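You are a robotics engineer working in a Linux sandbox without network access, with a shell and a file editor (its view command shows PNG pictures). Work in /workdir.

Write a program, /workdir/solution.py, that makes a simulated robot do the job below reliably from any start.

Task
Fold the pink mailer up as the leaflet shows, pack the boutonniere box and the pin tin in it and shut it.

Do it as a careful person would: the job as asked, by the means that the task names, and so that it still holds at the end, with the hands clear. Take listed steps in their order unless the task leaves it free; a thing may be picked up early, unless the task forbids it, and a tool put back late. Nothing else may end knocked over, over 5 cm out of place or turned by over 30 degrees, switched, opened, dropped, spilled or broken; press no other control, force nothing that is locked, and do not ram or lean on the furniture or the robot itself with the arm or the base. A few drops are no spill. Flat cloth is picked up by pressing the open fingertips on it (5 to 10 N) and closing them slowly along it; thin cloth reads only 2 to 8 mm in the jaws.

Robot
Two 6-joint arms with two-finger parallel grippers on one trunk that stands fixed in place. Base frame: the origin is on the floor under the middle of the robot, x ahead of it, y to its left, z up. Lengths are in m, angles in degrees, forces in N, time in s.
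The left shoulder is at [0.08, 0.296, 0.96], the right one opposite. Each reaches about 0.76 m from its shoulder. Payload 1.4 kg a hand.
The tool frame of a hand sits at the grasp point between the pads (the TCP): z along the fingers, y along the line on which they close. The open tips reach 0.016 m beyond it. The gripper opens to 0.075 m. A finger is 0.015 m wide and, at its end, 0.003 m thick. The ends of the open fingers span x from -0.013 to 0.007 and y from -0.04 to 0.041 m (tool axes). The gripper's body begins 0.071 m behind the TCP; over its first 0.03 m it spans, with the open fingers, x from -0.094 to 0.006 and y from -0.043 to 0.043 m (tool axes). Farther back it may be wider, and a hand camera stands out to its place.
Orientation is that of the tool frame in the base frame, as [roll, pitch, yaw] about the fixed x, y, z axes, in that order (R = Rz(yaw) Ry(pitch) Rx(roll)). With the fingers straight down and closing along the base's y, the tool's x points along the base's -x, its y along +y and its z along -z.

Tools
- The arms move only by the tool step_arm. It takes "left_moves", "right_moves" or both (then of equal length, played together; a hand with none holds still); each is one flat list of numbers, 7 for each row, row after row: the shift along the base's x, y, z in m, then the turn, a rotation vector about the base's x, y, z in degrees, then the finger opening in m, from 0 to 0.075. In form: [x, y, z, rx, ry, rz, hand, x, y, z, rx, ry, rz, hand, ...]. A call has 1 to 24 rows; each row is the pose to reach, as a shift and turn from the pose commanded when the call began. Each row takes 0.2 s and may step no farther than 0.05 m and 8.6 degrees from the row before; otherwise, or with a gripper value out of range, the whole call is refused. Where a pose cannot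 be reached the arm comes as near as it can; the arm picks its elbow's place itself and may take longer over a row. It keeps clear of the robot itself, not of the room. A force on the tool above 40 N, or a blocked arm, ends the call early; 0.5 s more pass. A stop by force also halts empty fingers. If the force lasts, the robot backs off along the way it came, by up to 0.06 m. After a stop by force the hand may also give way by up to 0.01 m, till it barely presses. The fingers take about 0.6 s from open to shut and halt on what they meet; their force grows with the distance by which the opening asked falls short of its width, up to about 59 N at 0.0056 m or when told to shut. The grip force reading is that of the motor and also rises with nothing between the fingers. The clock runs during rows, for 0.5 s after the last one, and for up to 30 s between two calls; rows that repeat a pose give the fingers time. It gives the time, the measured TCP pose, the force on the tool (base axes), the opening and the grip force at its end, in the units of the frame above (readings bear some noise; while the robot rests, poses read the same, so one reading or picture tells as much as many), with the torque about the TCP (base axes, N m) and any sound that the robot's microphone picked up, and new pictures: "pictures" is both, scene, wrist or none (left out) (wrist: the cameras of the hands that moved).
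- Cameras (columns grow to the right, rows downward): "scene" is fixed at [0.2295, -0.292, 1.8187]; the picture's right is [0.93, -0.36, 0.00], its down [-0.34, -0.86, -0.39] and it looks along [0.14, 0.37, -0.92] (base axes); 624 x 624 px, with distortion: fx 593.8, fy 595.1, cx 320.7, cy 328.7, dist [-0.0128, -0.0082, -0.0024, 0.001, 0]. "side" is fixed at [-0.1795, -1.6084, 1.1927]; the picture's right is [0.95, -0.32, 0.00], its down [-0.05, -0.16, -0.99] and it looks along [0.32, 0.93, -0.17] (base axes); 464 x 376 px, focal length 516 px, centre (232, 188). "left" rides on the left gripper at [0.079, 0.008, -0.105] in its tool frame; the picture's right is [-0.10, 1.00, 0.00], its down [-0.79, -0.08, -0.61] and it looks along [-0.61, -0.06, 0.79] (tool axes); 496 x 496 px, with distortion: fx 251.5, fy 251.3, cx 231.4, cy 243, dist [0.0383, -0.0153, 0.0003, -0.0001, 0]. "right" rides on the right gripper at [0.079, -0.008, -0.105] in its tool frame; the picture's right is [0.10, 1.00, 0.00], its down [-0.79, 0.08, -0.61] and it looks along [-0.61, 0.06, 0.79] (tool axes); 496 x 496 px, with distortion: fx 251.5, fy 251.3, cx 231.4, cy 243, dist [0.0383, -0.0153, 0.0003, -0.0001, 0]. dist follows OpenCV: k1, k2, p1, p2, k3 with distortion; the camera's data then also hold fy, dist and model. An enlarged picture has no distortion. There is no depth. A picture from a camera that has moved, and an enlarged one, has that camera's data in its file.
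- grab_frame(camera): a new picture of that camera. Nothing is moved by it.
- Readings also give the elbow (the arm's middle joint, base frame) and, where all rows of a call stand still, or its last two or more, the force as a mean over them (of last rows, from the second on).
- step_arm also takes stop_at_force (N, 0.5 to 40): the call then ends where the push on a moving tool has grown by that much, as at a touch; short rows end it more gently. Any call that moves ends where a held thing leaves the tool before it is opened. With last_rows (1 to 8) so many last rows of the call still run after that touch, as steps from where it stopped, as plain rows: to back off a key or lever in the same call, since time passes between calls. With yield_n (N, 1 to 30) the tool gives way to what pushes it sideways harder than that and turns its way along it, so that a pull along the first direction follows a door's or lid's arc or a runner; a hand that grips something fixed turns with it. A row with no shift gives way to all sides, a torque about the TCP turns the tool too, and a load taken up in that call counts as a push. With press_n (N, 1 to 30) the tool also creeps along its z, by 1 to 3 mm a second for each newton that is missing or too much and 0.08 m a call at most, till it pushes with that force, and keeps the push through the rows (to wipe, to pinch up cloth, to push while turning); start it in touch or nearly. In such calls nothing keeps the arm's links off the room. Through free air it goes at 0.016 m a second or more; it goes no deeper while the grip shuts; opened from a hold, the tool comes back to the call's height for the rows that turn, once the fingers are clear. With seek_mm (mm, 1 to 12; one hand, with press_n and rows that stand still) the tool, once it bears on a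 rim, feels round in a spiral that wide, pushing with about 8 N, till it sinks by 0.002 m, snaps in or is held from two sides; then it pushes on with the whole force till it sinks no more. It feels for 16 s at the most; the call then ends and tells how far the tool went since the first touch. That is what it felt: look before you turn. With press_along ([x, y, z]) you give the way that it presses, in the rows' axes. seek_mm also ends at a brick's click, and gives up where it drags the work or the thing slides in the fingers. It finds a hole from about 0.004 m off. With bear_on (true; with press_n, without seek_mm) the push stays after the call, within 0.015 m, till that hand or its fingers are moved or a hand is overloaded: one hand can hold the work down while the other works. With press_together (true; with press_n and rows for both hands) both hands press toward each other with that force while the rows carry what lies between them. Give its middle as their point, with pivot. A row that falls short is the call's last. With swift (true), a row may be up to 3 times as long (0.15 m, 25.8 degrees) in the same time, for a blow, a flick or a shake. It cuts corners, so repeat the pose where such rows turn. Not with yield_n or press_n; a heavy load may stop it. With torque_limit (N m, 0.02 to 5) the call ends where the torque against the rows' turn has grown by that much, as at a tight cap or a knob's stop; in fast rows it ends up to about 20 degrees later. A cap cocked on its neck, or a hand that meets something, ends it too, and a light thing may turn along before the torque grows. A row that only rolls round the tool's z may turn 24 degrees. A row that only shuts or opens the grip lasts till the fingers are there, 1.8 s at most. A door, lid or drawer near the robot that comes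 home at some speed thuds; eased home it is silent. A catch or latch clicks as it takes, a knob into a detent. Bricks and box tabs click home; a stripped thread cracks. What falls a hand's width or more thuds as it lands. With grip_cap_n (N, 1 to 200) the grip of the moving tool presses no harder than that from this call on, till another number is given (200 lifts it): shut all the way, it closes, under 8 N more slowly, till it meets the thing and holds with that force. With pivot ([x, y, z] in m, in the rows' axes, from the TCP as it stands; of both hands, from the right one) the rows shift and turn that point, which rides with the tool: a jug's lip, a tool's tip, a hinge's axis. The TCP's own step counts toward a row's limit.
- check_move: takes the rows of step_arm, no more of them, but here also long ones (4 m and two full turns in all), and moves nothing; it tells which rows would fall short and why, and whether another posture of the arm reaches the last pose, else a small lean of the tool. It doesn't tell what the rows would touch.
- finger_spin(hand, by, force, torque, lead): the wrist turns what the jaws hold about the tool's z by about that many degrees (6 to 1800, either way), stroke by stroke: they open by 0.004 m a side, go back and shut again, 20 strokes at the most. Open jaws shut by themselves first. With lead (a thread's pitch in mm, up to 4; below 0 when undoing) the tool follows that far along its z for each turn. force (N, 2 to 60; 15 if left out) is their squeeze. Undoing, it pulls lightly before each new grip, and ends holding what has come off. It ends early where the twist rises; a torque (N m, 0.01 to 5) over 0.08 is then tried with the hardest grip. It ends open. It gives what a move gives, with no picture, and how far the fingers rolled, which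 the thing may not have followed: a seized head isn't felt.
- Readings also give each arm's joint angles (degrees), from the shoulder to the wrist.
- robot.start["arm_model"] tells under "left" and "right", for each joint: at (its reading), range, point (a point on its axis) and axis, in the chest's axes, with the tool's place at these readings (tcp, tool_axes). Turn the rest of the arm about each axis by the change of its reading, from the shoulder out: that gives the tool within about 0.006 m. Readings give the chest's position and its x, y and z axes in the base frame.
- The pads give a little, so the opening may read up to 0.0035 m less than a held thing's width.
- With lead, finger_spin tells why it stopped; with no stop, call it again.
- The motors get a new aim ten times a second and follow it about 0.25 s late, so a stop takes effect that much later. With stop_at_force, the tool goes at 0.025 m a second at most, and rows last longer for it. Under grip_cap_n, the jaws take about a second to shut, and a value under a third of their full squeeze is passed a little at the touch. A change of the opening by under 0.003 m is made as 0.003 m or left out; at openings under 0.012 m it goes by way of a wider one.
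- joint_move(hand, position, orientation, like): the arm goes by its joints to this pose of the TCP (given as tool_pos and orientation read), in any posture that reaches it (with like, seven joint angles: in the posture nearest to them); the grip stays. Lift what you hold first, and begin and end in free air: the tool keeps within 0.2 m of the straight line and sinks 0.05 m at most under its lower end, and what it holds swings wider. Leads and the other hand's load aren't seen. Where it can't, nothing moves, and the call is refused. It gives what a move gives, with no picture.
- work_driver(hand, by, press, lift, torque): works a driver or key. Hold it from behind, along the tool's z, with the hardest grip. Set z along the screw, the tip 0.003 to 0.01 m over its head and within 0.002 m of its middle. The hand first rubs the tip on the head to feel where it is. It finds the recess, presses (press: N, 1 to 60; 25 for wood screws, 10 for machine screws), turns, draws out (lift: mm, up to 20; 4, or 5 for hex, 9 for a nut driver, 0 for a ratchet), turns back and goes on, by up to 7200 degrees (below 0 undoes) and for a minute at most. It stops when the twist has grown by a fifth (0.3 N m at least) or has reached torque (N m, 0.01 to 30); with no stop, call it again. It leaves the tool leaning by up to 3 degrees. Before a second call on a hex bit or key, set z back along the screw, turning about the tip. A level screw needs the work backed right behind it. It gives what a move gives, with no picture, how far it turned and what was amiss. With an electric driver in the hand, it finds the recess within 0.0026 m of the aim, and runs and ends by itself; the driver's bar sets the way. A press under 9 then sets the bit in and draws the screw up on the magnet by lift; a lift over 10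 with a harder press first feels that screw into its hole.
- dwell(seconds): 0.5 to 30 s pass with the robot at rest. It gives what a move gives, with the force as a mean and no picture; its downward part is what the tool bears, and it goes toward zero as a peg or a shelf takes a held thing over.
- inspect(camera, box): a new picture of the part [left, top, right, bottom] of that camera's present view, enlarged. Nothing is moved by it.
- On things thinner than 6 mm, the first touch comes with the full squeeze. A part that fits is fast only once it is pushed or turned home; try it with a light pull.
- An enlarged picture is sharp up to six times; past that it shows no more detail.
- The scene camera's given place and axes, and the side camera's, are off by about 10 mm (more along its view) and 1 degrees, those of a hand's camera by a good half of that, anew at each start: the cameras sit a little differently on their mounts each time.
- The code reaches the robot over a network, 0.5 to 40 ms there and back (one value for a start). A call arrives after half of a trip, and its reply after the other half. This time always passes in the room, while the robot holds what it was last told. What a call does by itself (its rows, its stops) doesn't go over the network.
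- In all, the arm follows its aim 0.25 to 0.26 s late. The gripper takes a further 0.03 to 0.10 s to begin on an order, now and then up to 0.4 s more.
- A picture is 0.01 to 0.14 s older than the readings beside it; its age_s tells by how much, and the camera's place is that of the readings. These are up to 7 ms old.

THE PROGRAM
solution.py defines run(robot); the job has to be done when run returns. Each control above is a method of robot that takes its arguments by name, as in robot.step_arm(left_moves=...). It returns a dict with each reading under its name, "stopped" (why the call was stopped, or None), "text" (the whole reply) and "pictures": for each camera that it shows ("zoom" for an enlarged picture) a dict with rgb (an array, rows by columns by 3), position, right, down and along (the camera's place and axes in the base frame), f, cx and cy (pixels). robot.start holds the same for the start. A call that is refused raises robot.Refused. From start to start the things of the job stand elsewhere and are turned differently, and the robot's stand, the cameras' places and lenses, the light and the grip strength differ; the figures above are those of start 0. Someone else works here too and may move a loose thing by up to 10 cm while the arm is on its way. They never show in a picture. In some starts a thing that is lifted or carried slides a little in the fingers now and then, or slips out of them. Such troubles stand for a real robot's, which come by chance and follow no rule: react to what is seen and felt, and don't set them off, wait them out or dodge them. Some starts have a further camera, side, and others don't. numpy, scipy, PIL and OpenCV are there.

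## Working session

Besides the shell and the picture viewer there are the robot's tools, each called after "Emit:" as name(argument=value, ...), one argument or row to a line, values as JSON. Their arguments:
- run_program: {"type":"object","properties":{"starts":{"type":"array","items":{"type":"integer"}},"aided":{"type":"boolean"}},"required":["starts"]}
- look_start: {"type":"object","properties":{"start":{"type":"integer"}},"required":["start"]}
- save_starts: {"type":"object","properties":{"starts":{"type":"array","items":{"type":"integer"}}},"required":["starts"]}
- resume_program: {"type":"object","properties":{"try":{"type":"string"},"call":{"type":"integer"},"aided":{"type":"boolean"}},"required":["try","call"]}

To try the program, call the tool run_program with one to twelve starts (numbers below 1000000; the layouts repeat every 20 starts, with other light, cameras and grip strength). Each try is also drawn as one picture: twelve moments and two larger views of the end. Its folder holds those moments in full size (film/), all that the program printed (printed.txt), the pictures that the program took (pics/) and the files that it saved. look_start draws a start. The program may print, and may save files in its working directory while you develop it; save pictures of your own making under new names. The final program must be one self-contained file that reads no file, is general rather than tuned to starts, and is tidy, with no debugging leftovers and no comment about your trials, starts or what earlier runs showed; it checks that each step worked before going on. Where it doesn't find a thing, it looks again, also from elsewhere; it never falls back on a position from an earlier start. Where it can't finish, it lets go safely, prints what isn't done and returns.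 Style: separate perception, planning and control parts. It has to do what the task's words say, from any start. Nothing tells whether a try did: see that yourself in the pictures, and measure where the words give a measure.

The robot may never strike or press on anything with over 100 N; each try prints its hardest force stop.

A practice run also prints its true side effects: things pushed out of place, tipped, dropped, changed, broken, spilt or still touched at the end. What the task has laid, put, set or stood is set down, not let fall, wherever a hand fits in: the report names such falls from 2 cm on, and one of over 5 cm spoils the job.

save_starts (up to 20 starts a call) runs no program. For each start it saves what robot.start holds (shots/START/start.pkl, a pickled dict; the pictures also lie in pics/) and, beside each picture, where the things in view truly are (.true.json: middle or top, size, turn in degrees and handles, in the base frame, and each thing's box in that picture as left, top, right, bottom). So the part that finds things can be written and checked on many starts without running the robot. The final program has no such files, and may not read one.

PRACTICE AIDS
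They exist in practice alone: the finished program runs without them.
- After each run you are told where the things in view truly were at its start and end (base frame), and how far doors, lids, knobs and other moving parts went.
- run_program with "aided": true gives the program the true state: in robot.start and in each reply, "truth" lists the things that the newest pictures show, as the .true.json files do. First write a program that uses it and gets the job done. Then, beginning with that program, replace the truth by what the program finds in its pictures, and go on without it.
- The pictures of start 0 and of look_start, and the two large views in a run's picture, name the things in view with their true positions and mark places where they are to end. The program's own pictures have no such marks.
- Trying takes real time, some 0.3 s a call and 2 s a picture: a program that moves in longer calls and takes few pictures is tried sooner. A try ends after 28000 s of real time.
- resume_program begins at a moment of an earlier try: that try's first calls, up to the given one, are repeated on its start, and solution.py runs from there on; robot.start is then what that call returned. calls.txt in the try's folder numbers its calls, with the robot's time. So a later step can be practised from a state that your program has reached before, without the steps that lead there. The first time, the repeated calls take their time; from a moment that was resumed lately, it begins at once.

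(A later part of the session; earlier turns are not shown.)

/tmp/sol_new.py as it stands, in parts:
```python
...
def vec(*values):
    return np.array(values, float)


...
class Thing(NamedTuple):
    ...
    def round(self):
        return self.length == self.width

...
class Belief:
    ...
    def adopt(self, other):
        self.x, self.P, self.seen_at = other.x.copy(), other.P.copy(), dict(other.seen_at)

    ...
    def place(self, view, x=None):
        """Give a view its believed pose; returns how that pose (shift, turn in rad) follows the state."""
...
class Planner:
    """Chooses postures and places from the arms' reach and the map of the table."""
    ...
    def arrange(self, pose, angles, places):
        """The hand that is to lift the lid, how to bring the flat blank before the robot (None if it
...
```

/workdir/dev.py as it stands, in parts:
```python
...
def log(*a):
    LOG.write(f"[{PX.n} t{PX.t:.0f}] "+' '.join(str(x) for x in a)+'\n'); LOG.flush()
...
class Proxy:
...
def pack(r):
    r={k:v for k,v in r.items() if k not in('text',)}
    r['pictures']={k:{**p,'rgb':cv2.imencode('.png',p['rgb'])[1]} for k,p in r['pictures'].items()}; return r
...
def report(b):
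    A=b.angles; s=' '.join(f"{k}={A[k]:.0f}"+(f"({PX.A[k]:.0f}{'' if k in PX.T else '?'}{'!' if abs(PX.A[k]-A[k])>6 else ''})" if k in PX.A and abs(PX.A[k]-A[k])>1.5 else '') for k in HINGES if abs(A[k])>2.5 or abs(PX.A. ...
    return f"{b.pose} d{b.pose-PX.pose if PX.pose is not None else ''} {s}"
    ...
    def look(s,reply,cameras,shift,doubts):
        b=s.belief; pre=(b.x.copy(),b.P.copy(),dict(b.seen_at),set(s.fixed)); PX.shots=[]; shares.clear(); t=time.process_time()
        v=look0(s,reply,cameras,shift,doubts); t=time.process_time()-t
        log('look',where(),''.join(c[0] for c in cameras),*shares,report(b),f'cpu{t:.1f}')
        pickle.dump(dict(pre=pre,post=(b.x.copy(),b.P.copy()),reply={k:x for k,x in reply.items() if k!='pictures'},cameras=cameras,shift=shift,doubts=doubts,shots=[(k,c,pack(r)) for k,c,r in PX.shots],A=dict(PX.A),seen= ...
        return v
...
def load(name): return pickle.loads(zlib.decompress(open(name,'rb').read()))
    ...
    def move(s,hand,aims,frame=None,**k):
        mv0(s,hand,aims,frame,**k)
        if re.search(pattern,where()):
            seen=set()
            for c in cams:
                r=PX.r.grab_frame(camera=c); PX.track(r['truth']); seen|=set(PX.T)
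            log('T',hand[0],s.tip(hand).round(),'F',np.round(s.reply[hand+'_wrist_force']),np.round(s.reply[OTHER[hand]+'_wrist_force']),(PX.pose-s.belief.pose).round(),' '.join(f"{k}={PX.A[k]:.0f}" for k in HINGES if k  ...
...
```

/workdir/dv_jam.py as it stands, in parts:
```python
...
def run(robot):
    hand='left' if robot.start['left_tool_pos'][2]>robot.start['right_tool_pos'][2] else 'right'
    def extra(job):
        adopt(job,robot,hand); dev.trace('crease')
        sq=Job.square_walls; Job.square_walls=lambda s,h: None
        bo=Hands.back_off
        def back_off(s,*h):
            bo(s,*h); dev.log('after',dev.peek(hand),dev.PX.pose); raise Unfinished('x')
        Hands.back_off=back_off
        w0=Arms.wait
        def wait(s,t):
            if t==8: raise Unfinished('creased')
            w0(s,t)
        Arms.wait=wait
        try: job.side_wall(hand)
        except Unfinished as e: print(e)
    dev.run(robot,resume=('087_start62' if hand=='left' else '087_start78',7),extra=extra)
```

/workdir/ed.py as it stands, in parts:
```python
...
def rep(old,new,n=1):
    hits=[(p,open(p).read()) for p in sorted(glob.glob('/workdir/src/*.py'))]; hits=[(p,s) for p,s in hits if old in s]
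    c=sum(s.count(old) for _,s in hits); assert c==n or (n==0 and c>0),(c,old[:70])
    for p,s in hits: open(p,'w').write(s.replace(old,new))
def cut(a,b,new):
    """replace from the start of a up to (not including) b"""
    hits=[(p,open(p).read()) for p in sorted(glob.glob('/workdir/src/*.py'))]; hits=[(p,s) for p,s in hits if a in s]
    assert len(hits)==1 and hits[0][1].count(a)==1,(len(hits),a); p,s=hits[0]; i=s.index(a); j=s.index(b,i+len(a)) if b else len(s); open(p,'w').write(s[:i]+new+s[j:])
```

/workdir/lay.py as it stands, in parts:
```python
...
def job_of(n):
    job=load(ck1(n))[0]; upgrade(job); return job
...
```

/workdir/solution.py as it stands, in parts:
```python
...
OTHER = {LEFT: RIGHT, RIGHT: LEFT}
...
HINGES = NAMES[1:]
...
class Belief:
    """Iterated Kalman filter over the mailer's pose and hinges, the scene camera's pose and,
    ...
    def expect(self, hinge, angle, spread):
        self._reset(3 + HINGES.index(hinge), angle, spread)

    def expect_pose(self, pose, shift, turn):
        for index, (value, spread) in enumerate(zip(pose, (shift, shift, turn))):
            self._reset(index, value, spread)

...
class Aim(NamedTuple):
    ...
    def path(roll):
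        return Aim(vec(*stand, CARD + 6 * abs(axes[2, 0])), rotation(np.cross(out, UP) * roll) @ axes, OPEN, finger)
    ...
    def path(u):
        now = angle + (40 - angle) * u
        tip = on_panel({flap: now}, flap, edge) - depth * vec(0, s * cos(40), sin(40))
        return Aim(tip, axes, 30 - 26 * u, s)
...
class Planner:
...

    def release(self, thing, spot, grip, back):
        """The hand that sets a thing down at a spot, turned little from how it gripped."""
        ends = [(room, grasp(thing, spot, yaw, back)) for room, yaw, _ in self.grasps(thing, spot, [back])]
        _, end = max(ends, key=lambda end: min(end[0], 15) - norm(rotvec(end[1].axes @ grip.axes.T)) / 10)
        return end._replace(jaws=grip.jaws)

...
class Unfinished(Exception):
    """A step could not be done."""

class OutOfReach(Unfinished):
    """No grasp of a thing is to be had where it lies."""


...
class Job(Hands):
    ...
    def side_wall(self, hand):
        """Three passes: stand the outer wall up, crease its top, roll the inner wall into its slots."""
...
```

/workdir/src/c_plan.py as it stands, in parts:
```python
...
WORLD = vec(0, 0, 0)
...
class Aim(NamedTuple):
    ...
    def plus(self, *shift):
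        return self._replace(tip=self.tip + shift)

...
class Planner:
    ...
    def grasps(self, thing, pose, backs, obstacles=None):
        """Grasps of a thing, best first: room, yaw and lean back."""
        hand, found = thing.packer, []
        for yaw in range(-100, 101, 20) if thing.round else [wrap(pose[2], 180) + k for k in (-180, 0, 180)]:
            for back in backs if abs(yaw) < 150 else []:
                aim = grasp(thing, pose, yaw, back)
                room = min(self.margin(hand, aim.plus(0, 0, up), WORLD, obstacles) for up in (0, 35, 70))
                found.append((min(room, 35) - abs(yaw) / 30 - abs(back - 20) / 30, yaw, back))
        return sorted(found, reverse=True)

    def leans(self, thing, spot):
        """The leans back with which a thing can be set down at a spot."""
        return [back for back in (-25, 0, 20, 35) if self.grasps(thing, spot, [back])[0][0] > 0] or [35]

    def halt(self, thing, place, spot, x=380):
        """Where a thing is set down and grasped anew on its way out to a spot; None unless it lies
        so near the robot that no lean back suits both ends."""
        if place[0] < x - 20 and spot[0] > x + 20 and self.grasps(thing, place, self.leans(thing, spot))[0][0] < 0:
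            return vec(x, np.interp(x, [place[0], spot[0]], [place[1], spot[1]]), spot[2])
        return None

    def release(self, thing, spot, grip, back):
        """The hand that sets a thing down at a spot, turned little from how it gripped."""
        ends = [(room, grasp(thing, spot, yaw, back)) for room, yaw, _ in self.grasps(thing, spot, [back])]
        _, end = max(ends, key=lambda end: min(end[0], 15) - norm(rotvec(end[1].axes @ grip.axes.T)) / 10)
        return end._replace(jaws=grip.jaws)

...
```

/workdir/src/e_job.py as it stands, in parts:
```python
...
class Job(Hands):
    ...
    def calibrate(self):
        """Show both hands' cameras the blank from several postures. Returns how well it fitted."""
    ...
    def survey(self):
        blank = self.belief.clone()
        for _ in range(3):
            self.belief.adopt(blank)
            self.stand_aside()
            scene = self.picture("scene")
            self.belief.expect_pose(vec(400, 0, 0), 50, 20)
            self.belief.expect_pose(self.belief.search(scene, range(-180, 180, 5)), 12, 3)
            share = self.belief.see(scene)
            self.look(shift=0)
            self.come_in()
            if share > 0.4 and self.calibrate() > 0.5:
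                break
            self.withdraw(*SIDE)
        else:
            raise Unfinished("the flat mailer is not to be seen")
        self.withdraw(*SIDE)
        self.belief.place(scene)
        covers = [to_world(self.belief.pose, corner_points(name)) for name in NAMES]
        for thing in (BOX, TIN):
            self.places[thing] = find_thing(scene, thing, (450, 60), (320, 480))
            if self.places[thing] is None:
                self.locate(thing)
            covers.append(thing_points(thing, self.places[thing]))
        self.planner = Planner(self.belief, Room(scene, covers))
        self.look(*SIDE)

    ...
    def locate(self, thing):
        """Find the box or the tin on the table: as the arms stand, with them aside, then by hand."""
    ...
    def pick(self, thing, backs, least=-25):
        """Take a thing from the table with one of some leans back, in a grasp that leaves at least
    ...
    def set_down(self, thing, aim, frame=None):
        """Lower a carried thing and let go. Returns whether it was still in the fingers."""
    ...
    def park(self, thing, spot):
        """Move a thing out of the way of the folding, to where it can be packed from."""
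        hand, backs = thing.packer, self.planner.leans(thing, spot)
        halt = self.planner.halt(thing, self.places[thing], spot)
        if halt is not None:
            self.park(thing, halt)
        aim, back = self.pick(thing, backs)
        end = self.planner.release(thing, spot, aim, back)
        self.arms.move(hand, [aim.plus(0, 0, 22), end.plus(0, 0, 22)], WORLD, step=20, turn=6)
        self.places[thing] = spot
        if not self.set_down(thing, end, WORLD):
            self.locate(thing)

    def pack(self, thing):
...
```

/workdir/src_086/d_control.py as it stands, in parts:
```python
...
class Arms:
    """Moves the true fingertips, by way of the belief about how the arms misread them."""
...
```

```bash
cd /workdir && cat ed.py; sed -n 1,12p src/c_plan.py; python3 - <<'EOF'
from ed import *
rep('src/c_plan.py','''        return [back for back in (-25, 0, 20, 35) if self.grasps(thing, spot, [back])[0][0] > 0] or [35]

    def halt(self, thing, place, spot, x=380):
        """Where a thing is set down and grasped anew on its way out to a spot; None unless it lies
        so near the robot that no lean back suits both ends."""
        if place[0] < x - 20 and spot[0] > x + 20 and self.grasps(thing, place, self.leans(thing, spot))[0][0] < 0:
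            return vec(x, np.interp(x, [place[0], spot[0]], [place[1], spot[1]]), spot[2])
        return None
''','''        return [back for back in GRASP_LEANS if self.grasps(thing, spot, [back])[0][0] > 0] or [35]

    def stages(self, thing, place, spot, x=380):
        """Where a thing is set down on its way out to a spot. If it lies so near the robot or the
        rack that no lean back suits both ends, it is grasped anew at a halt."""
        def room(pose, backs):
            return self.grasps(thing, pose, backs)[0][0]

        (best, _, back), suited = self.grasps(thing, place, GRASP_LEANS)[0], self.leans(thing, spot)
        if spot[0] < x + 20 or room(place, suited) >= min(0, best):
            return [spot]
        nearest = np.interp(x, [min(place[0], x), spot[0]], [place[1], spot[1]])
        halts = [vec(x, y, spot[2]) for y in np.linspace(nearest, spot[1], 4)]
        return [max(halts, key=lambda halt: min(room(halt, [back]), room(halt, suited), 20)), spot]
''')
rep('src/c_plan.py','range(-100, 101, 20) if thing.round','range(-100, 81, 20) if thing.round')
rep('src/e_job.py','''        hand, backs = thing.packer, self.planner.leans(thing, spot)
        halt = self.planner.halt(thing, self.places[thing], spot)
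        if halt is not None:
            self.park(thing, halt)
        aim, back = self.pick(thing, backs)
        end = self.planner.release(thing, spot, aim, back)
        self.arms.move(hand, [aim.plus(0, 0, 22), end.plus(0, 0, 22)], WORLD, step=20, turn=6)
        self.places[thing] = spot
        if not self.set_down(thing, end, WORLD):
            self.locate(thing)
''','''        for stage in self.planner.stages(thing, self.places[thing], spot):
            aim, back = self.pick(thing, self.planner.leans(thing, stage))
            end = self.planner.release(thing, stage, aim, back)
            self.arms.move(thing.packer, [aim.plus(0, 0, 22), end.plus(0, 0, 22)], WORLD, step=20, turn=6)
            self.places[thing] = stage
            if not self.set_down(thing, end, WORLD):
                self.locate(thing)
''')
rep('src/e_job.py','''        for _ in range(3):
            self.belief.adopt(blank)''','''        for fit in (0.5, 0.42, 0.3):
            self.belief.adopt(blank)''')
rep('src/e_job.py','self.calibrate() > 0.5','self.calibrate() > fit')
EOF
cat t_plans.py; cat dv_far.py; sed -n 120,140p dev.py; sed -n 641,720p src/e_job.py
```

```text
"""usage: from ed import rep"""
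import glob
def rep(old,new,n=1):
    hits=[(p,open(p).read()) for p in sorted(glob.glob('/workdir/src/*.py'))]; hits=[(p,s) for p,s in hits if old in s]
    c=sum(s.count(old) for _,s in hits); assert c==n or (n==0 and c>0),(c,old[:70])
    for p,s in hits: open(p,'w').write(s.replace(old,new))
def cut(a,b,new):
    """replace from the start of a up to (not including) b"""
    hits=[(p,open(p).read()) for p in sorted(glob.glob('/workdir/src/*.py'))]; hits=[(p,s) for p,s in hits if a in s]
    assert len(hits)==1 and hits[0][1].count(a)==1,(len(hits),a); p,s=hits[0]; i=s.index(a); j=s.index(b,i+len(a)) if b else len(s); open(p,'w').write(s[:i]+new+s[j:])
from b_percept import *

# ======================================================================================
# Planning
# ======================================================================================

WORLD = vec(0, 0, 0)
RAISED = 12.0  # the least angle of a flap under which a finger fits
LID_PLACE = 370.0  # how far out the mailer lies while its lid is raised
LID_SHIFT = (-27, 0, 2)  # from the mailer's usual pose to that in which its lid is shut


import sys; S=sys.argv[1:]; sys.argv=sys.argv[:1]
from mock2 import *
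for n in eval(S[0]):
    job=lay.job_of(n) if n<20 else make(n); P=job.planner=Planner(job.belief,job.planner.room); pose=job.belief.pose; angles=job.belief.angles
    lifter,slide,moves=P.arrange(pose,angles,job.places)
    room=slide and P.slides(pose,slide.goal,angles,[slide.flap])[0][0]
    print(n,pose.round(),lifter,slide and slide[:4],room and round(room),{t.name[:3]:(job.places[t].astype(int).tolist(),s.astype(int).tolist()) for t,s in moves.items()},flush=True)
import sys
sys.path.insert(0,'/workdir')
import dev
from dev import *
def run(robot):
    sl0=Planner.slides
    def slides(p,pose,goal,angles,flaps):
        r=sl0(p,pose,goal,angles,flaps)
        if abs(pose[2])<15: return r
        r=[(30-25*max(0,p.failures['lW']-1),sl._replace(hold_back=32)) if sl.flap=='lW' else (min(room,10),sl) for room,sl in r]
        dev.log('slides',[(round(a),b[:4]) for a,b in r]); return r
    Planner.slides=slides
    dev.run(robot,upto=2)
        if i>upto: break
        try: job.do(step)
        except (Unfinished,robot.Refused) as why:
            log('UNFINISHED',why); print('UNFINISHED',name,why); return
        except Exception:
            log('CRASH',traceback.format_exc()); print('CRASH',name,traceback.format_exc()[-400:]); return
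    log('END'); print('ok',report(job.belief))
def trace(pattern,cams=('scene',)):
    """after each move made inside matching steps, log the truth"""
    mv0=Arms.move
    def move(s,hand,aims,frame=None,**k):
        mv0(s,hand,aims,frame,**k)
        if re.search(pattern,where()):
            seen=set()
            for c in cams:
                r=PX.r.grab_frame(camera=c); PX.track(r['truth']); seen|=set(PX.T)
            log('T',hand[0],s.tip(hand).round(),'F',np.round(s.reply[hand+'_wrist_force']),np.round(s.reply[OTHER[hand]+'_wrist_force']),(PX.pose-s.belief.pose).round(),' '.join(f"{k}={PX.A[k]:.0f}" for k in HINGES if k in seen and abs(PX.A.get(k,0))>3 and k[1:]!='I'))
    Arms.move=move
def upgrade(job):
    job.stray=getattr(job,"stray",None)
    if job.planner and not hasattr(job.planner,'belief'): job.planner.belief=job.belief
    def side_wall(self, hand):
        """Three passes: stand the outer wall up, crease its top, roll the inner wall into its slots."""
        arms, s = self.arms, SIDE[hand]
        outer, top, inner = (hand[0] + k for k in "OTI")

        def folds():
            return [self.angle(k) for k in (outer, top, inner)]

        def stand_up():
            self.lean_back_wall(hand, 0, steepest(hand, self.belief.angles))
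            path = wall_path(hand, raise_stages(self.angle(inner)))
            self.approach(hand, path(0).plus(0, 18 * s, 22))
            arms.settle(hand, path(0).plus(0, 18 * s, 2))
            arms.move(hand, [path(0).plus(0, 0, 1)], step=5)
            lead = arms.follow(hand, path, [1, 1.5, *np.arange(2, 5.1, 0.5)], most=12)
            arms.wait(3)
            arms.ease_back(hand, path, (4.5, 4, 3.5, 3, 2.6), lead)
            arms.move(hand, [path(2.6).plus(0, 25 * s, 10)] * 2)

        def crease():
            self.square_walls(hand, steepest(hand, self.belief.angles))
            path = wall_path(hand, crease_stages(*folds()))
            self.near(hand, path(0).plus(0, 20 * s, 0))
            arms.settle(hand, path(0))
            lead = arms.follow(hand, path, np.arange(1, 6.1, 0.5), most=20)
            ridge = path(7).plus(*lead * [1, 1, 0])
            arms.move(hand, [ridge.pushing((0, 0, -force)) for force in (8, 14, 20, 26)], step=6)
            arms.wait(8)
            arms.move(hand, [ridge.pushing((0, 0, -force)) for force in (20, 14, 8)], step=6)
            arms.ease_back(hand, path, np.arange(7.5, 12.1, 0.5), lead * 0.6)
            arms.move(hand, [path(12).plus(0, 20 * s, 20)] * 2)

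        def roll():
            self.square_walls(hand)
            path = wall_path(hand, roll_stages(*folds()))
            self.near(hand, path(0).back(35))
            arms.settle(hand, path(0))
            arms.follow(hand, path, np.arange(1, 10.1, 0.5), most=12)
            astride = Aim(vec(-12, 84.8 * s, path(10).tip[2]), path(10).axes, 18)
            self.latch(hand, astride)
            astride = arms.here(hand).opened(min(OPEN, max(26, arms.width(hand) + 8)))
            arms.jaws(hand, astride.width)
            arms.resync(hand)
            arms.move(hand, [astride, astride.plus(0, 0, 70)], step=15)
            self.withdraw(hand)

        def check_roll():
            clicked = "click" in arms.heard
            if not clicked:
                self.belief.expect(top, 45, 8)
                self.look(hand, **{outer: (52, 20, 94), inner: (65, 0, 134)})
            if clicked or self.angle(outer) > 83:
                self.belief.expect(top, 80, 3)
                self.belief.loosen(L=2)
                self.look(hand, **{outer: (90, 80, 94), inner: (99, 85 if clicked else 60, 110)})

        def latched():
            return self.angle(outer) > 83 and self.angle(top) + self.angle(inner) > 166

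        def check_crease():
            self.belief.expect(top, 40, 5)
            self.look(hand, **{outer: (42, 10, 70), inner: (30, -30, 60)})
            self.belief.loosen(**{top: 20, inner: 20})
            self.look(hand, shift=0)

        self.flatten_wing(hand)
        self.belief.loosen(**{top: 2})
        self.bend("a side wall does not stand up", hand, stand_up, outer, (46, 0, 70), 30, 22,
                  **{inner: (self.angle(inner) + 7, 0, 50)})
        self.achieve("the top of a side wall is not creased", hand, crease, check_crease,
                     lambda: self.angle(top) > 36, lambda: self.angle(top) + self.angle(inner) > 52, tries=2)
        self.achieve("a side wall's tabs do not hold", hand, roll, check_roll, latched)
        self.belief.expect("L", self.angle("L") + self.angle("B") - 89.5, 1.5)
        self.eyes.fixed.discard("L")
        square = {outer: 90, "F": 90, "B": 89.5, hand[0] + "FE": 90, hand[0] + "BE": 90}
        for hinge, angle in (square | {top: 80, inner: 99}).items():
            self.belief.expect(hinge, angle, 0.7)
            self.eyes.fixed.add(hinge)

    def near(self, hand, aim):Traceback (most recent call last):
  File "<stdin>", line 2, in <module>
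  File "/workdir/ed.py", line 5, in rep
    c=sum(s.count(old) for _,s in hits); assert c==n or (n==0 and c>0),(c,old[:70])
                                                ^^^^^^^^^^^^^^^^^^^^^^
AssertionError: (0, 'src/c_plan.py')
```

```bash
cd /workdir && python3 - <<'EOF'
from ed import *
rep('''        return [back for back in (-25, 0, 20, 35) if self.grasps(thing, spot, [back])[0][0] > 0] or [35]

    def halt(self, thing, place, spot, x=380):
        """Where a thing is set down and grasped anew on its way out to a spot; None unless it lies
        so near the robot that no lean back suits both ends."""
        if place[0] < x - 20 and spot[0] > x + 20 and self.grasps(thing, place, self.leans(thing, spot))[0][0] < 0:
            return vec(x, np.interp(x, [place[0], spot[0]], [place[1], spot[1]]), spot[2])
        return None
''','''        return [back for back in GRASP_LEANS if self.grasps(thing, spot, [back])[0][0] > 0] or [35]

    def stages(self, thing, place, spot, x=380):
        """Where a thing is set down on its way out to a spot. If it lies so near the robot or the
        rack that no lean back suits both ends, it is grasped anew at a halt."""
        def room(pose, backs):
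            return self.grasps(thing, pose, backs)[0][0]

        (best, _, back), suited = self.grasps(thing, place, GRASP_LEANS)[0], self.leans(thing, spot)
        if spot[0] < x + 20 or room(place, suited) >= min(0, best):
            return [spot]
        nearest = np.interp(x, [min(place[0], x), spot[0]], [place[1], spot[1]])
        halts = [vec(x, y, spot[2]) for y in np.linspace(nearest, spot[1], 4)]
        return [max(halts, key=lambda halt: min(room(halt, [back]), room(halt, suited), 20)), spot]
''')
rep('range(-100, 101, 20) if thing.round','range(-100, 81, 20) if thing.round')
rep('''        hand, backs = thing.packer, self.planner.leans(thing, spot)
        halt = self.planner.halt(thing, self.places[thing], spot)
        if halt is not None:
            self.park(thing, halt)
        aim, back = self.pick(thing, backs)
        end = self.planner.release(thing, spot, aim, back)
        self.arms.move(hand, [aim.plus(0, 0, 22), end.plus(0, 0, 22)], WORLD, step=20, turn=6)
        self.places[thing] = spot
        if not self.set_down(thing, end, WORLD):
            self.locate(thing)
''','''        for stage in self.planner.stages(thing, self.places[thing], spot):
            aim, back = self.pick(thing, self.planner.leans(thing, stage))
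            end = self.planner.release(thing, stage, aim, back)
            self.arms.move(thing.packer, [aim.plus(0, 0, 22), end.plus(0, 0, 22)], WORLD, step=20, turn=6)
            self.places[thing] = stage
            if not self.set_down(thing, end, WORLD):
                self.locate(thing)
''')
rep('''        for _ in range(3):
            self.belief.adopt(blank)''','''        for fit in (0.5, 0.42, 0.3):
            self.belief.adopt(blank)''')
rep('self.calibrate() > 0.5','self.calibrate() > fit')
rep('''LID_PLACE = 370.0''','''GRASP_LEANS = (-28, 0, 20, 35)  # the leans back with which the box and the tin are taken
LID_PLACE = 370.0''')
EOF
cat > t_stage.py <<'EOF'
import sys; S=sys.argv[1:]; sys.argv=sys.argv[:1]
from mock2 import *
import dev
for n in eval(S[0]):
    job=dev.load('runs/087_start72/ck1.z')[0] if n==72 else lay.job_of(n); P=job.planner=Planner(job.belief,job.planner.room); pose=job.belief.pose; angles=job.belief.angles
    lifter,slide,moves=P.arrange(pose,angles,job.places)
    out=[]
    for t,s in moves.items():
        pl=job.places[t]
        for st in P.stages(t,pl,s):
            g=P.grasps(t,pl,P.leans(t,st))[0]; out.append((t.name[:3],pl.astype(int).tolist(),st.astype(int).tolist(),np.round(g).astype(int).tolist(),round(P.grasps(t,st,[g[2]])[0][0]))); pl=st
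    print(n,lifter,slide and slide[:4],out,flush=True)
EOF
nproc; for r in "range(0,5)" "range(5,10)" "range(10,15)" "[15,16,17,18,19,72]"; do OMP_NUM_THREADS=1 python3 t_stage.py "$r" > "/tmp/st_${r:6:2}.txt" 2>&1 & done; wait; cat /tmp/st_*.txt; cat pl_a0.txt pl_b0.txt | cut -c1-200
```

```text
2
15 left ('lW', 'left', 20, 8) [('bou', [509, -208, -54], [564, -247, 0], [33, -54, 20], 35), ('pin', [416, 287, 0], [552, 311, 0], [35, 0, 20], 34)]
16 left ('rI', 'right', 10, 0) [('bou', [476, -271, 32], [564, -247, 0], [34, 32, 20], 35), ('pin', [464, 324, 0], [564, 311, 0], [34, 20, 20], 34)]
17 left ('lW', 'left', 10, 8) [('bou', [453, -163, -42], [564, -247, 0], [34, -42, 20], 26), ('pin', [466, 314, 0], [552, 311, 0], [35, 0, 20], 34)]
18 left ('lW', 'left', 20, 8) [('bou', [484, -191, 64], [564, -247, 0], [33, 64, 20], 16), ('pin', [252, 355, 0], [552, 311, 0], [33, -20, -28], 23)]
19 right ('rW', 'left', 30, 8) [('bou', [558, -194, -55], [648, -247, 0], [33, -56, 35], 34)]
72 right ('rW', 'left', 38, 8) [('bou', [513, -152, 9], [660, -247, 0], [34, 10, 35], 34), ('pin', [465, 402, 0], [380, 355, 0], [-8, -60, -28], 31), ('pin', [380, 355, 0], [600, 263, 0], [21, 80, 35], 34)]
0 left ('rI', 'left', 0, -8) [('bou', [567, -149, 23], [564, -235, 0], [34, 24, 20], 35)]
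1 left ('lW', 'left', 38, 16) [('bou', [644, -191, 79], [380, -235, 0], [-25, -100, -28], 3), ('bou', [380, -235, 0], [564, -235, 0], [35, 0, 20], 35)]
2 right ('lI', 'left', 0, 0) [('bou', [465, -176, -47], [660, -223, 0], [33, -48, 35], 32), ('pin', [446, 321, 0], [540, 215, 0], [34, 0, 35], 30)]
3 left None [('bou', [468, -237, -47], [564, -247, 0], [33, -48, 20], 35)]
4 left ('lW', 'left', 20, 8) [('bou', [395, -152, 61], [564, -235, 0], [33, 62, 20], 35), ('pin', [573, 260, 0], [588, 311, 0], [35, 0, 20], 34)]
10 right ('rW', 'right', 38, 8) [('pin', [505, 297, 0], [552, 227, 0], [35, 0, 20], 35)]
11 left ('lW', 'left', 30, 16) [('bou', [449, -263, -62], [564, -247, 0], [33, -62, 20], 35), ('pin', [537, 268, 0], [636, 239, 0], [34, 0, 35], 34)]
12 left ('rI', 'left', 10, -8) [('bou', [510, -147, 10], [564, -247, 0], [35, 10, 20], 35), ('pin', [456, 408, 0], [380, 351, 0], [0, -80, -28], 31), ('pin', [380, 351, 0], [648, 239, 0], [32, 80, 35], 34)]
13 left ('lW', 'right', 38, 8) [('bou', [494, -329, 12], [588, -271, 30], [35, 12, 20], 30)]
14 left ('rI', 'left', 10, 8) [('bou', [587, -102, -6], [564, -202, 0], [34, -6, 35], 34)]
5 right ('rW', 'left', 20, 8) [('bou', [505, -109, -40], [660, -222, 0], [33, -40, 35], 29), ('pin', [290, 400, 0], [540, 252, 0], [1, 80, 35], 24)]
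6 left ('lW', 'left', 30, 0) [('bou', [511, -127, -9], [564, -235, 0], [35, -9, 20], 35), ('pin', [468, 457, 0], [444, 359, 0], [28, -60, -28], 31)]
7 left ('lI', 'left', 10, 8) [('bou', [376, -141, 47], [576, -182, 0], [33, 47, 20], 35)]
8 left ('lW', 'left', 38, 8) [('bou', [451, -287, -89], [564, -247, 0], [32, -90, 20], 35), ('pin', [496, 311, 0], [552, 311, 0], [35, 0, 20], 34)]
9 left ('lW', 'left', 10, 8) [('bou', [428, -176, 14], [564, -235, 0], [35, 14, 20], 35)]
0 [391. 156. -24.] left ('rI', 'left', 0, -8) -11 {'bou': ([567, -149, 23], [564, -235, 0])}
1 [409.  30.  38.] left ('lW', 'left', 38, 16) 26 {'bou': ([644, -191, 79], [564, -235, 0])}
2 [301.  36.  -6.] right ('lI', 'left', 0, 0) 28 {'bou': ([465, -176, -47], [660, -223, 0]), 'pin': ([446, 321, 0], [540, 215, 0])}
3 [355. -18.  -5.] left None None {'bou': ([468, -237, -47], [564, -247, 0])}
4 [300.  81.  -4.] left ('lW', 'left', 20, 8) 29 {'bou': ([395, -152, 61], [564, -235, 0]), 'pin': ([573, 260, 0], [588, 311, 0])}
5 [309. 101.  -4.] right ('rW', 'left', 20, 8) 26 {'bou': ([505, -109, -40], [660, -222, 0])}
6 [433. 142.  34.] left ('lW', 'left', 30, 0) 21 {'bou': ([511, -127, -9], [564, -235, 0]), 'pin': ([468, 457, 0], [444, 359, 0])}
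7 [304.  97. -25.] left ('lI', 'left', 10, 8) 21 {'bou': ([376, -141, 47], [576, -182, 0])}
8 [296. -72.  -2.] left ('lW', 'left', 38, 8) 26 {'bou': ([451, -287, -89], [564, -247, 0]), 'pin': ([496, 311, 0], [552, 311, 0])}
9 [299.  94.  -4.] left ('lW', 'left', 10, 8) 29 {'bou': ([428, -176, 14], [564, -235, 0])}
10 [328.  56. -26.] right ('rW', 'right', 38, 8) 26 {'pin': ([505, 297, 0], [552, 227, 0])}
11 [301.  18. -15.] left ('lW', 'left', 30, 16) 27 {'bou': ([449, -263, -62], [564, -247, 0]), 'pin': ([537, 268, 0], [636, 239, 0])}
12 [420. 144. -26.] left ('rI', 'left', 10, -8) 12 {'bou': ([510, -147, 10], [564, -247, 0]), 'pin': ([456, 408, 0], [648, 239, 0])}
13 [396. -69.  27.] left ('lW', 'right', 38, 8) 23 {'bou': ([494, -329, 12], [588, -271, 30])}
14 [447. 184.  -2.] left ('rI', 'left', 10, 8) 27 {'bou': ([587, -102, -6], [564, -202, 0])}
15 [262.   7.  12.] left ('lW', 'left', 20, 8) 29 {'bou': ([509, -208, -54], [564, -247, 0]), 'pin': ([416, 287, 0], [552, 311, 0])}
16 [324.  30.   9.] left ('rI', 'right', 10, 0) 29 {'bou': ([476, -271, 32], [564, -247, 0]), 'pin': ([464, 324, 0], [564, 311, 0])}
17 [239.  10.  12.] left ('lW', 'left', 10, 8) 29 {'bou': ([453, -163, -42], [564, -247, 0]), 'pin': ([466, 314, 0], [552, 311, 0])}
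18 [276.  26. -11.] left ('lW', 'left', 20, 8) 29 {'bou': ([484, -191, 64], [564, -247, 0])}
19 [391. 120. -33.] right ('rW', 'left', 30, 8) 24 {'bou': ([558, -194, -55], [648, -247, 0])}
```

```bash
cd /workdir && python3 - <<'EOF'
from ed import *
cut('''        (best, _, back), suited = self.grasps''','''    def release(''','''        hemmed = place[0] < x - 20 or place[1] > 330
        if not hemmed or spot[0] < x + 20 or room(place, self.leans(thing, spot)) >= 0:
            return [spot]
        nearest = np.interp(x, [min(place[0], x), spot[0]], [place[1], spot[1]])
        halts = [vec(x, y, spot[2]) for y in np.linspace(nearest, spot[1], 4)]
        return [max(halts, key=lambda halt: min(20, *(room(halt, [back]) for back in GRASP_LEANS))), spot]

''')
rep('range(-100, 81, 20) if thing.round','range(-100, 101, 20) if thing.round')
rep('class OutOfReach(Unfinished):','class OutOfReach(Mishap):')
EOF
grep -n "Mishap\|class Blocked\|class Lost" src/*.py; grep -n "def retreat" -A22 src/d_control.py
for r in "[0,1,2,4,5,6,8,9,10]" "[11,12,15,16,17,18,19,72]"; do OMP_NUM_THREADS=1 python3 t_stage.py "$r" > "/tmp/su_${r:1:2}.txt" 2>&1 & done; wait; cat /tmp/su_*.txt
cat > dv_two.py <<'EOF'
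import sys
sys.path.insert(0,'/workdir')
import dev
from dev import *
def adopt(job,robot,hand):
    PX=dev.PX; job.arms=Arms(PX,job.belief); job.planner.failures=dict.fromkeys(HINGES,0)
    d=vec(1,4,0.3) if hand=='left' else vec(-4.5,-9.5,-1)
    PX.A['lO']=46
    for c in ('left','right','scene'): PX.grab_frame(camera=c)
    for k,a in PX.A.items(): job.belief.expect(k,a,1.5)
    job.belief.expect_pose(PX.pose+d,2,1); job.holder=OTHER[hand]
    dev.log('TRUE',PX.pose,{k:v for k,v in PX.A.items() if abs(v)>0.2})
    job.look(hand)
def run(robot):
    if robot.start.get('t',0)>0:
        hand='left'
        def extra(job):
            adopt(job,robot,hand)
            try: job.side_wall(hand); print('side wall done',dev.report(job.belief))
            except (Unfinished,Mishap) as e: print('FAILED',e)
        dev.run(robot,resume=('087_start62',7),extra=extra)
        return
    cal0=Job.calibrate; see0=Belief.see; count=[0]
    def cal(s):
        got=[]; dev.PX.shots=[]; pre=(s.belief.x.copy(),s.belief.P.copy())
        def see(b,v,*a,**k):
            r=see0(b,v,*a,**k); got.append(round(r,2)); return r
        Belief.see=see
        try: r=cal0(s)
        finally: Belief.see=see0
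        count[0]+=1; pickle.dump((pre,[dev.pack(x[2]) for x in dev.PX.shots]),open(f'cal{count[0]}.pkl','wb'))
        dev.log('calibrate',r,got); return r
    Job.calibrate=cal
    pos0=Job.prise
    def prise(s,*a,**k): raise Unfinished('parked')
    Job.prise=prise
    dev.run(robot,upto=1)
EOF
cp dv_two.py solution.py
```

```text
src/b_percept.py:604:class Mishap(Exception):
src/b_percept.py:608:class Lost(Mishap):
src/d_control.py:8:class Blocked(Mishap):
src/e_job.py:12:class OutOfReach(Mishap):
src/e_job.py:884:            except Mishap as why:
213:    def retreat(self, hand):
214-        """After a mishap, go back the way that the hand came."""
215-        way = self.trail[hand][::-1]
216-        for start in range(0, len(way), 8):
217-            try:
218-                self.play({hand: way[start:start + 8]}, step=15, grip_cap_n=200)
219-            except Blocked:
220-                continue
221-        self.resync(hand)
222-        self.trail[hand] = [self.sent[hand]]
0 left ('rI', 'left', 0, -8) [('bou', [567, -149, 23], [564, -235, 0], [34, 24, 20], 35)]
1 left ('lW', 'left', 38, 16) [('bou', [644, -191, 79], [564, -235, 0], [-39, 80, 35], 34)]
2 right ('lI', 'left', 0, 0) [('bou', [465, -176, -47], [660, -223, 0], [33, -48, 35], 32), ('pin', [446, 321, 0], [540, 215, 0], [34, 0, 35], 30)]
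4 left ('lW', 'left', 20, 8) [('bou', [395, -152, 61], [564, -235, 0], [33, 62, 20], 35), ('pin', [573, 260, 0], [588, 311, 0], [35, 0, 20], 34)]
5 right ('rW', 'left', 20, 8) [('bou', [505, -109, -40], [660, -222, 0], [33, -40, 35], 29)]
6 left ('lW', 'left', 30, 0) [('bou', [511, -127, -9], [564, -235, 0], [35, -9, 20], 35), ('pin', [468, 457, 0], [444, 359, 0], [28, -60, -28], 31)]
8 left ('lW', 'left', 38, 8) [('bou', [451, -287, -89], [564, -247, 0], [32, -90, 20], 35), ('pin', [496, 311, 0], [552, 311, 0], [35, 0, 20], 34)]
9 left ('lW', 'left', 10, 8) [('bou', [428, -176, 14], [564, -235, 0], [35, 14, 20], 35)]
10 right ('rW', 'right', 38, 8) [('pin', [505, 297, 0], [552, 227, 0], [35, 0, 20], 35)]
11 left ('lW', 'left', 30, 16) [('bou', [449, -263, -62], [564, -247, 0], [33, -62, 20], 35), ('pin', [537, 268, 0], [636, 239, 0], [34, 0, 35], 34)]
12 left ('rI', 'left', 10, -8) [('bou', [510, -147, 10], [564, -247, 0], [35, 10, 20], 35), ('pin', [456, 408, 0], [648, 239, 0], [0, 100, 35], 34)]
15 left ('lW', 'left', 20, 8) [('bou', [509, -208, -54], [564, -247, 0], [33, -54, 20], 35), ('pin', [416, 287, 0], [552, 311, 0], [35, 0, 20], 34)]
16 left ('rI', 'right', 10, 0) [('bou', [476, -271, 32], [564, -247, 0], [34, 32, 20], 35), ('pin', [464, 324, 0], [564, 311, 0], [34, 20, 20], 34)]
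17 left ('lW', 'left', 10, 8) [('bou', [453, -163, -42], [564, -247, 0], [34, -42, 20], 26), ('pin', [466, 314, 0], [552, 311, 0], [35, 0, 20], 34)]
18 left ('lW', 'left', 20, 8) [('bou', [484, -191, 64], [564, -247, 0], [33, 64, 20], 16)]
19 right ('rW', 'left', 30, 8) [('bou', [558, -194, -55], [648, -247, 0], [33, -56, 35], 34)]
72 right ('rW', 'left', 38, 8) [('bou', [513, -152, 9], [660, -247, 0], [34, 10, 35], 34), ('pin', [465, 402, 0], [380, 309, 0], [-8, -60, -28], 31), ('pin', [380, 309, 0], [600, 263, 0], [35, 0, 20], 27)]
```

```bash
cd /workdir && python3 - <<'EOF'
from ed import *
rep('room(place, self.leans(thing, spot)) >= 0:','room(place, self.leans(thing, spot)) > 8:')
EOF
OMP_NUM_THREADS=1 python3 t_stage.py "[12]"
```

```text
12 left ('rI', 'left', 10, -8) [('bou', [510, -147, 10], [564, -247, 0], [35, 10, 20], 35), ('pin', [456, 408, 0], [380, 351, 0], [0, 100, 35], 32), ('pin', [380, 351, 0], [648, 239, 0], [32, 80, 35], 34)]
```

Emit:
run_program(
  starts=[72,32,12],
  aided=true,
)

```text
start 72: the program ran to its end; ended at 252 s after 144 calls; force stops 3, the hardest at 42 N; side effects: none; picture: runs/089_start72/film.png
truly, at the start (base frame, m): pink mailer middle [0.422, 0.149, 0.731], turned -115.0 degrees; boutonniere box middle [0.515, -0.144, 0.742], turned 11.0 degrees; pink mailer inside top [0.426, 0.147, 0.733], turned -115.0 degrees; pin tin middle [0.456, 0.414, 0.739], turned 99.0 degrees; short cream rose middle [0.346, 0.483, 0.808], turned -90.0 degrees; pink mailer front wall middle [0.342, 0.186, 0.731], turned to 0.0 degrees (shut 90.0, open 0.0); pink mailer left front ear middle [0.389, 0.286, 0.731], turned to -0.0 degrees (shut 90.0, open 0.0); short cream rose middle [0.436, 0.483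, 0.808], turned -90.0 degrees; pink mailer right front ear middle [0.296, 0.086, 0.731], turned to -0.0 degrees (shut 90.0, open 0.0); pink mailer left outer wall middle [0.473, 0.259, 0.731], turned to -0.0 degrees (shut 90.0, open 0.0); pink mailer left wall top middle [0.488, 0.292, 0.731], turned to 0.0 degrees (shut 90.0, open 0.0); short red rose middle [0.346, 0.559, 0.808], turned -90.0 degrees; pink mailer left inner wall middle [0.503, 0.323, 0.731], turned to 0.0 degrees (shut 90.0, open 0.0); pink mailer right outer wall middle [0.371, 0.039, 0.731], turned to -0.0 degrees (shut 90.0, open 0.0); short red rose middle [0.436, 0.559, 0.808], turned -90.0 degrees; pink mailer back wall middle [0.503, 0.112, 0.731], turned to -0.0 degrees (shut 90.0, open 0.0)
truly, at the end (base frame, m): pink mailer middle [0.418, 0.131, 0.732], turned -110.0 degrees; boutonniere box middle [0.662, -0.24, 0.742], turned 1.0 degrees; pink mailer inside top [0.422, 0.13, 0.733], turned -110.0 degrees; pin tin middle [0.464, 0.406, 0.739], turned 106.0 degrees; pink mailer left front ear middle [0.374, 0.265, 0.732], turned to -0.0 degrees (shut 90.0, open 0.0); pink mailer left outer wall middle [0.46, 0.245, 0.732], turned to 0.0 degrees (shut 90.0, open 0.0); pink mailer front wall middle [0.335, 0.162, 0.732], turned to -0.0 degrees (shut 90.0, open 0.0); pink mailer left wall top middle [0.473, 0.278, 0.732], turned to 0.0 degrees (shut 90.0, open 0.0); pink mailer left inner wall middle [0.485, 0.311, 0.732], turned to 0.0 degrees (shut 90.0, open 0.0); pink mailer left back ear middle [0.538, 0.204, 0.732], turned to 0.0 degrees (shut 90.0, open 0.0); pink mailer back wall middle [0.501, 0.1, 0.731], turned to 0.0 degrees (shut 90.0, open 0.0); pink mailer right front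 ear middle [0.297, 0.059, 0.732], turned to 0.0 degrees (shut 90.0, open 0.0); short cream rose middle [0.346, 0.483, 0.808], turned -90.0 degrees; pink mailer right inner wall middle [0.351, -0.049, 0.732], turned to 0.0 degrees (shut 90.0, open 0.0); short cream rose middle [0.436, 0.483, 0.808], turned -90.0 degrees; pink mailer right outer wall middle [0.376, 0.018, 0.732], turned to 0.0 degrees (shut 90.0, open 0.0)
truly, parts that move: pink mailer front wall turns from 90 (shut) to 0 (open) degrees: 0 at the start, 0 to 0 on the way, -0 at the end; pink mailer left front ear turns from 90 (shut) to 0 (open) degrees: -0 at the start, -0 to -0 on the way, -0 at the end; pink mailer right front ear turns from 90 (shut) to 0 (open) degrees: -0 at the start, -0 to -0 on the way, 0 at the end; pink mailer left outer wall turns from 90 (shut) to 0 (open) degrees: -0 at the start, -0 to -0 on the way, 0 at the end; pink mailer left wall top turns from 90 (shut) to 0 (open) degrees: 0 at the start, 0 to 0 on the way, 0 at the end; pink mailer left inner wall turns from 90 (shut) to 0 (open) degrees: 0 at the start, 0 to 0 on the way, 0 at the end; pink mailer right outer wall turns from 90 (shut) to 0 (open) degrees: -0 at the start, -0 to -0 on the way, 0 at the end; pink mailer back wall turns from 90 (shut) to 0 (open) degrees: -0 at the start, -0 to -0 on the way, 0 at the end
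UNFINISHED slide the mailer before the robot stopped in row 9 (left hand): the force on the tool passed its limit at 40 N (the readings are from after the stop); the commanded pose is now the measured one

start 32: the program ran to its end; ended at 54 s after 31 calls; force stops 0; side effects: none; picture: runs/089_start32/film.png
truly, at the start (base frame, m): pink mailer middle [0.422, 0.149, 0.731], turned -115.0 degrees; boutonniere box middle [0.515, -0.144, 0.742], turned 11.0 degrees; pink mailer inside top [0.426, 0.147, 0.733], turned -115.0 degrees; pin tin middle [0.456, 0.414, 0.739], turned 99.0 degrees; short red rose middle [0.346, 0.559, 0.808], turned -90.0 degrees; short cream rose middle [0.346, 0.483, 0.808], turned -90.0 degrees; short red rose middle [0.436, 0.559, 0.808], turned -90.0 degrees; short cream rose middle [0.436, 0.483, 0.808], turned -90.0 degrees; rose rack middle [0.39, 0.522, 0.755], turned -90.0 degrees; tube cap middle [0.39, 0.682, 0.736], turned -90.0 degrees; tube cap middle [0.39, 0.742, 0.736], turned -90.0 degrees; pink mailer left front ear middle [0.389, 0.286, 0.731], turned to -0.0 degrees (shut 90.0, open 0.0); hat box middle [0.57, 0.772, 0.779], turned -90.0 degrees; pink mailer left inner wall middle [0.503, 0.323, 0.731], turned to 0.0 degrees (shut 90.0, open 0.0); pink mailer left wall top middle [0.488, 0.291, 0.731], turned to 0.0 degrees (shut 90.0, open 0.0)
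truly, at the end (base frame, m): pink mailer middle [0.422, 0.149, 0.731], turned -115.0 degrees; boutonniere box middle [0.567, -0.232, 0.742], turned 1.0 degrees; pink mailer inside top [0.426, 0.147, 0.733], turned -115.0 degrees; pin tin middle [0.456, 0.414, 0.739], turned 99.0 degrees; pink mailer left front ear middle [0.389, 0.286, 0.731], turned to -0.0 degrees (shut 90.0, open 0.0); pink mailer front wall middle [0.342, 0.186, 0.731], turned to 0.0 degrees (shut 90.0, open 0.0); pink mailer left outer wall middle [0.473, 0.259, 0.731], turned to -0.0 degrees (shut 90.0, open 0.0); pink mailer left wall top middle [0.488, 0.291, 0.731], turned to 0.0 degrees (shut 90.0, open 0.0); pink mailer left inner wall middle [0.503, 0.323, 0.731], turned to 0.0 degrees (shut 90.0, open 0.0); pink mailer right front ear middle [0.296, 0.086, 0.731], turned to -0.0 degrees (shut 90.0, open 0.0); pink mailer left back ear middle [0.548, 0.212, 0.731], turned to 0.0 degrees (shut 90.0, open 0.0); short cream rose middle [0.346, 0.483, 0.808], turned -90.0 degrees; pink mailer back wall middle [0.503, 0.112, 0.731], turned to -0.0 degrees (shut 90.0, open 0.0); short cream rose middle [0.436, 0.483, 0.808], turned -90.0 degrees; pink mailer right outer wall middle [0.371, 0.039, 0.731], turned to -0.0 degrees (shut 90.0, open 0.0); pink mailer right inner wall middle [0.341, -0.025, 0.731], turned to 0.0 degrees (shut 90.0, open 0.0)
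truly, parts that move: pink mailer left front ear turns from 90 (shut) to 0 (open) degrees: -0 at the start, -0 to -0 on the way, -0 at the end; pink mailer left inner wall turns from 90 (shut) to 0 (open) degrees: 0 at the start, 0 to 0 on the way, 0 at the end; pink mailer left wall top turns from 90 (shut) to 0 (open) degrees: 0 at the start, 0 to 0 on the way, 0 at the end; pink mailer front wall turns from 90 (shut) to 0 (open) degrees: 0 at the start, 0 to 0 on the way, 0 at the end; pink mailer left outer wall turns from 90 (shut) to 0 (open) degrees: -0 at the start, -0 to -0 on the way, -0 at the end; pink mailer right front ear turns from 90 (shut) to 0 (open) degrees: -0 at the start, -0 to -0 on the way, -0 at the end; pink mailer right outer wall turns from 90 (shut) to 0 (open) degrees: -0 at the start, -0 to -0 on the way, -0 at the end; pink mailer back wall turns from 90 (shut) to 0 (open) degrees: -0 at the start, -0 to -0 on the way, -0 at the end
UNFINISHED slide the mailer before the robot parked

start 12: the program ran to its end; ended at 55 s after 33 calls; force stops 0; side effects: none; picture: runs/089_start12/film.png
truly, at the start (base frame, m): pink mailer middle [0.422, 0.149, 0.731], turned -115.0 degrees; boutonniere box middle [0.515, -0.144, 0.742], turned 11.0 degrees; pink mailer inside top [0.426, 0.147, 0.733], turned -115.0 degrees; pin tin middle [0.456, 0.414, 0.739], turned 99.0 degrees; short red rose middle [0.346, 0.559, 0.808], turned -90.0 degrees; short cream rose middle [0.346, 0.483, 0.808], turned -90.0 degrees; short red rose middle [0.436, 0.559, 0.808], turned -90.0 degrees; short cream rose middle [0.436, 0.483, 0.808], turned -90.0 degrees; rose rack middle [0.39, 0.522, 0.755], turned -90.0 degrees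; tube cap middle [0.39, 0.683, 0.736], turned -90.0 degrees; tube cap middle [0.39, 0.743, 0.736], turned -90.0 degrees; pink mailer left front ear middle [0.389, 0.286, 0.731], turned to -0.0 degrees (shut 90.0, open 0.0); hat box middle [0.57, 0.773, 0.779], turned -90.0 degrees; pink mailer left inner wall middle [0.503, 0.323, 0.731], turned to 0.0 degrees (shut 90.0, open 0.0); pink mailer right inner wall middle [0.341, -0.025, 0.731], turned to 0.0 degrees (shut 90.0, open 0.0); pink mailer left wall top middle [0.488, 0.292, 0.731], turned to 0.0 degrees (shut 90.0, open 0.0)
truly, at the end (base frame, m): pink mailer middle [0.422, 0.149, 0.731], turned -115.0 degrees; boutonniere box middle [0.569, -0.229, 0.742], turned 1.0 degrees; pink mailer inside top [0.426, 0.147, 0.733], turned -115.0 degrees; pin tin middle [0.456, 0.414, 0.739], turned 99.0 degrees; pink mailer left front ear middle [0.389, 0.286, 0.731], turned to -0.0 degrees (shut 90.0, open 0.0); pink mailer front wall middle [0.342, 0.186, 0.731], turned to 0.0 degrees (shut 90.0, open 0.0); pink mailer left outer wall middle [0.473, 0.259, 0.731], turned to -0.0 degrees (shut 90.0, open 0.0); pink mailer left wall top middle [0.488, 0.292, 0.731], turned to 0.0 degrees (shut 90.0, open 0.0); pink mailer left inner wall middle [0.503, 0.323, 0.731], turned to 0.0 degrees (shut 90.0, open 0.0); pink mailer left back ear middle [0.548, 0.212, 0.731], turned to 0.0 degrees (shut 90.0, open 0.0); pink mailer right front ear middle [0.296, 0.086, 0.731], turned to -0.0 degrees (shut 90.0, open 0.0); pink mailer back wall middle [0.503, 0.112, 0.731], turned to -0.0 degrees (shut 90.0, open 0.0); short cream rose middle [0.346, 0.483, 0.808], turned -90.0 degrees; short cream rose middle [0.436, 0.483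, 0.808], turned -90.0 degrees; pink mailer right outer wall middle [0.371, 0.039, 0.731], turned to -0.0 degrees (shut 90.0, open 0.0); pink mailer right inner wall middle [0.341, -0.025, 0.731], turned to 0.0 degrees (shut 90.0, open 0.0)
truly, parts that move: pink mailer left front ear turns from 90 (shut) to 0 (open) degrees: -0 at the start, -0 to -0 on the way, -0 at the end; pink mailer left inner wall turns from 90 (shut) to 0 (open) degrees: 0 at the start, 0 to 0 on the way, 0 at the end; pink mailer right inner wall turns from 90 (shut) to 0 (open) degrees: 0 at the start, 0 to 0 on the way, 0 at the end; pink mailer left wall top turns from 90 (shut) to 0 (open) degrees: 0 at the start, 0 to 0 on the way, 0 at the end; pink mailer front wall turns from 90 (shut) to 0 (open) degrees: 0 at the start, 0 to 0 on the way, 0 at the end; pink mailer left outer wall turns from 90 (shut) to 0 (open) degrees: -0 at the start, -0 to -0 on the way, -0 at the end; pink mailer right front ear turns from 90 (shut) to 0 (open) degrees: -0 at the start, -0 to -0 on the way, -0 at the end; pink mailer right outer wall turns from 90 (shut) to 0 (open) degrees: -0 at the start, -0 to -0 on the way, -0 at the end
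UNFINISHED slide the mailer before the robot parked
```

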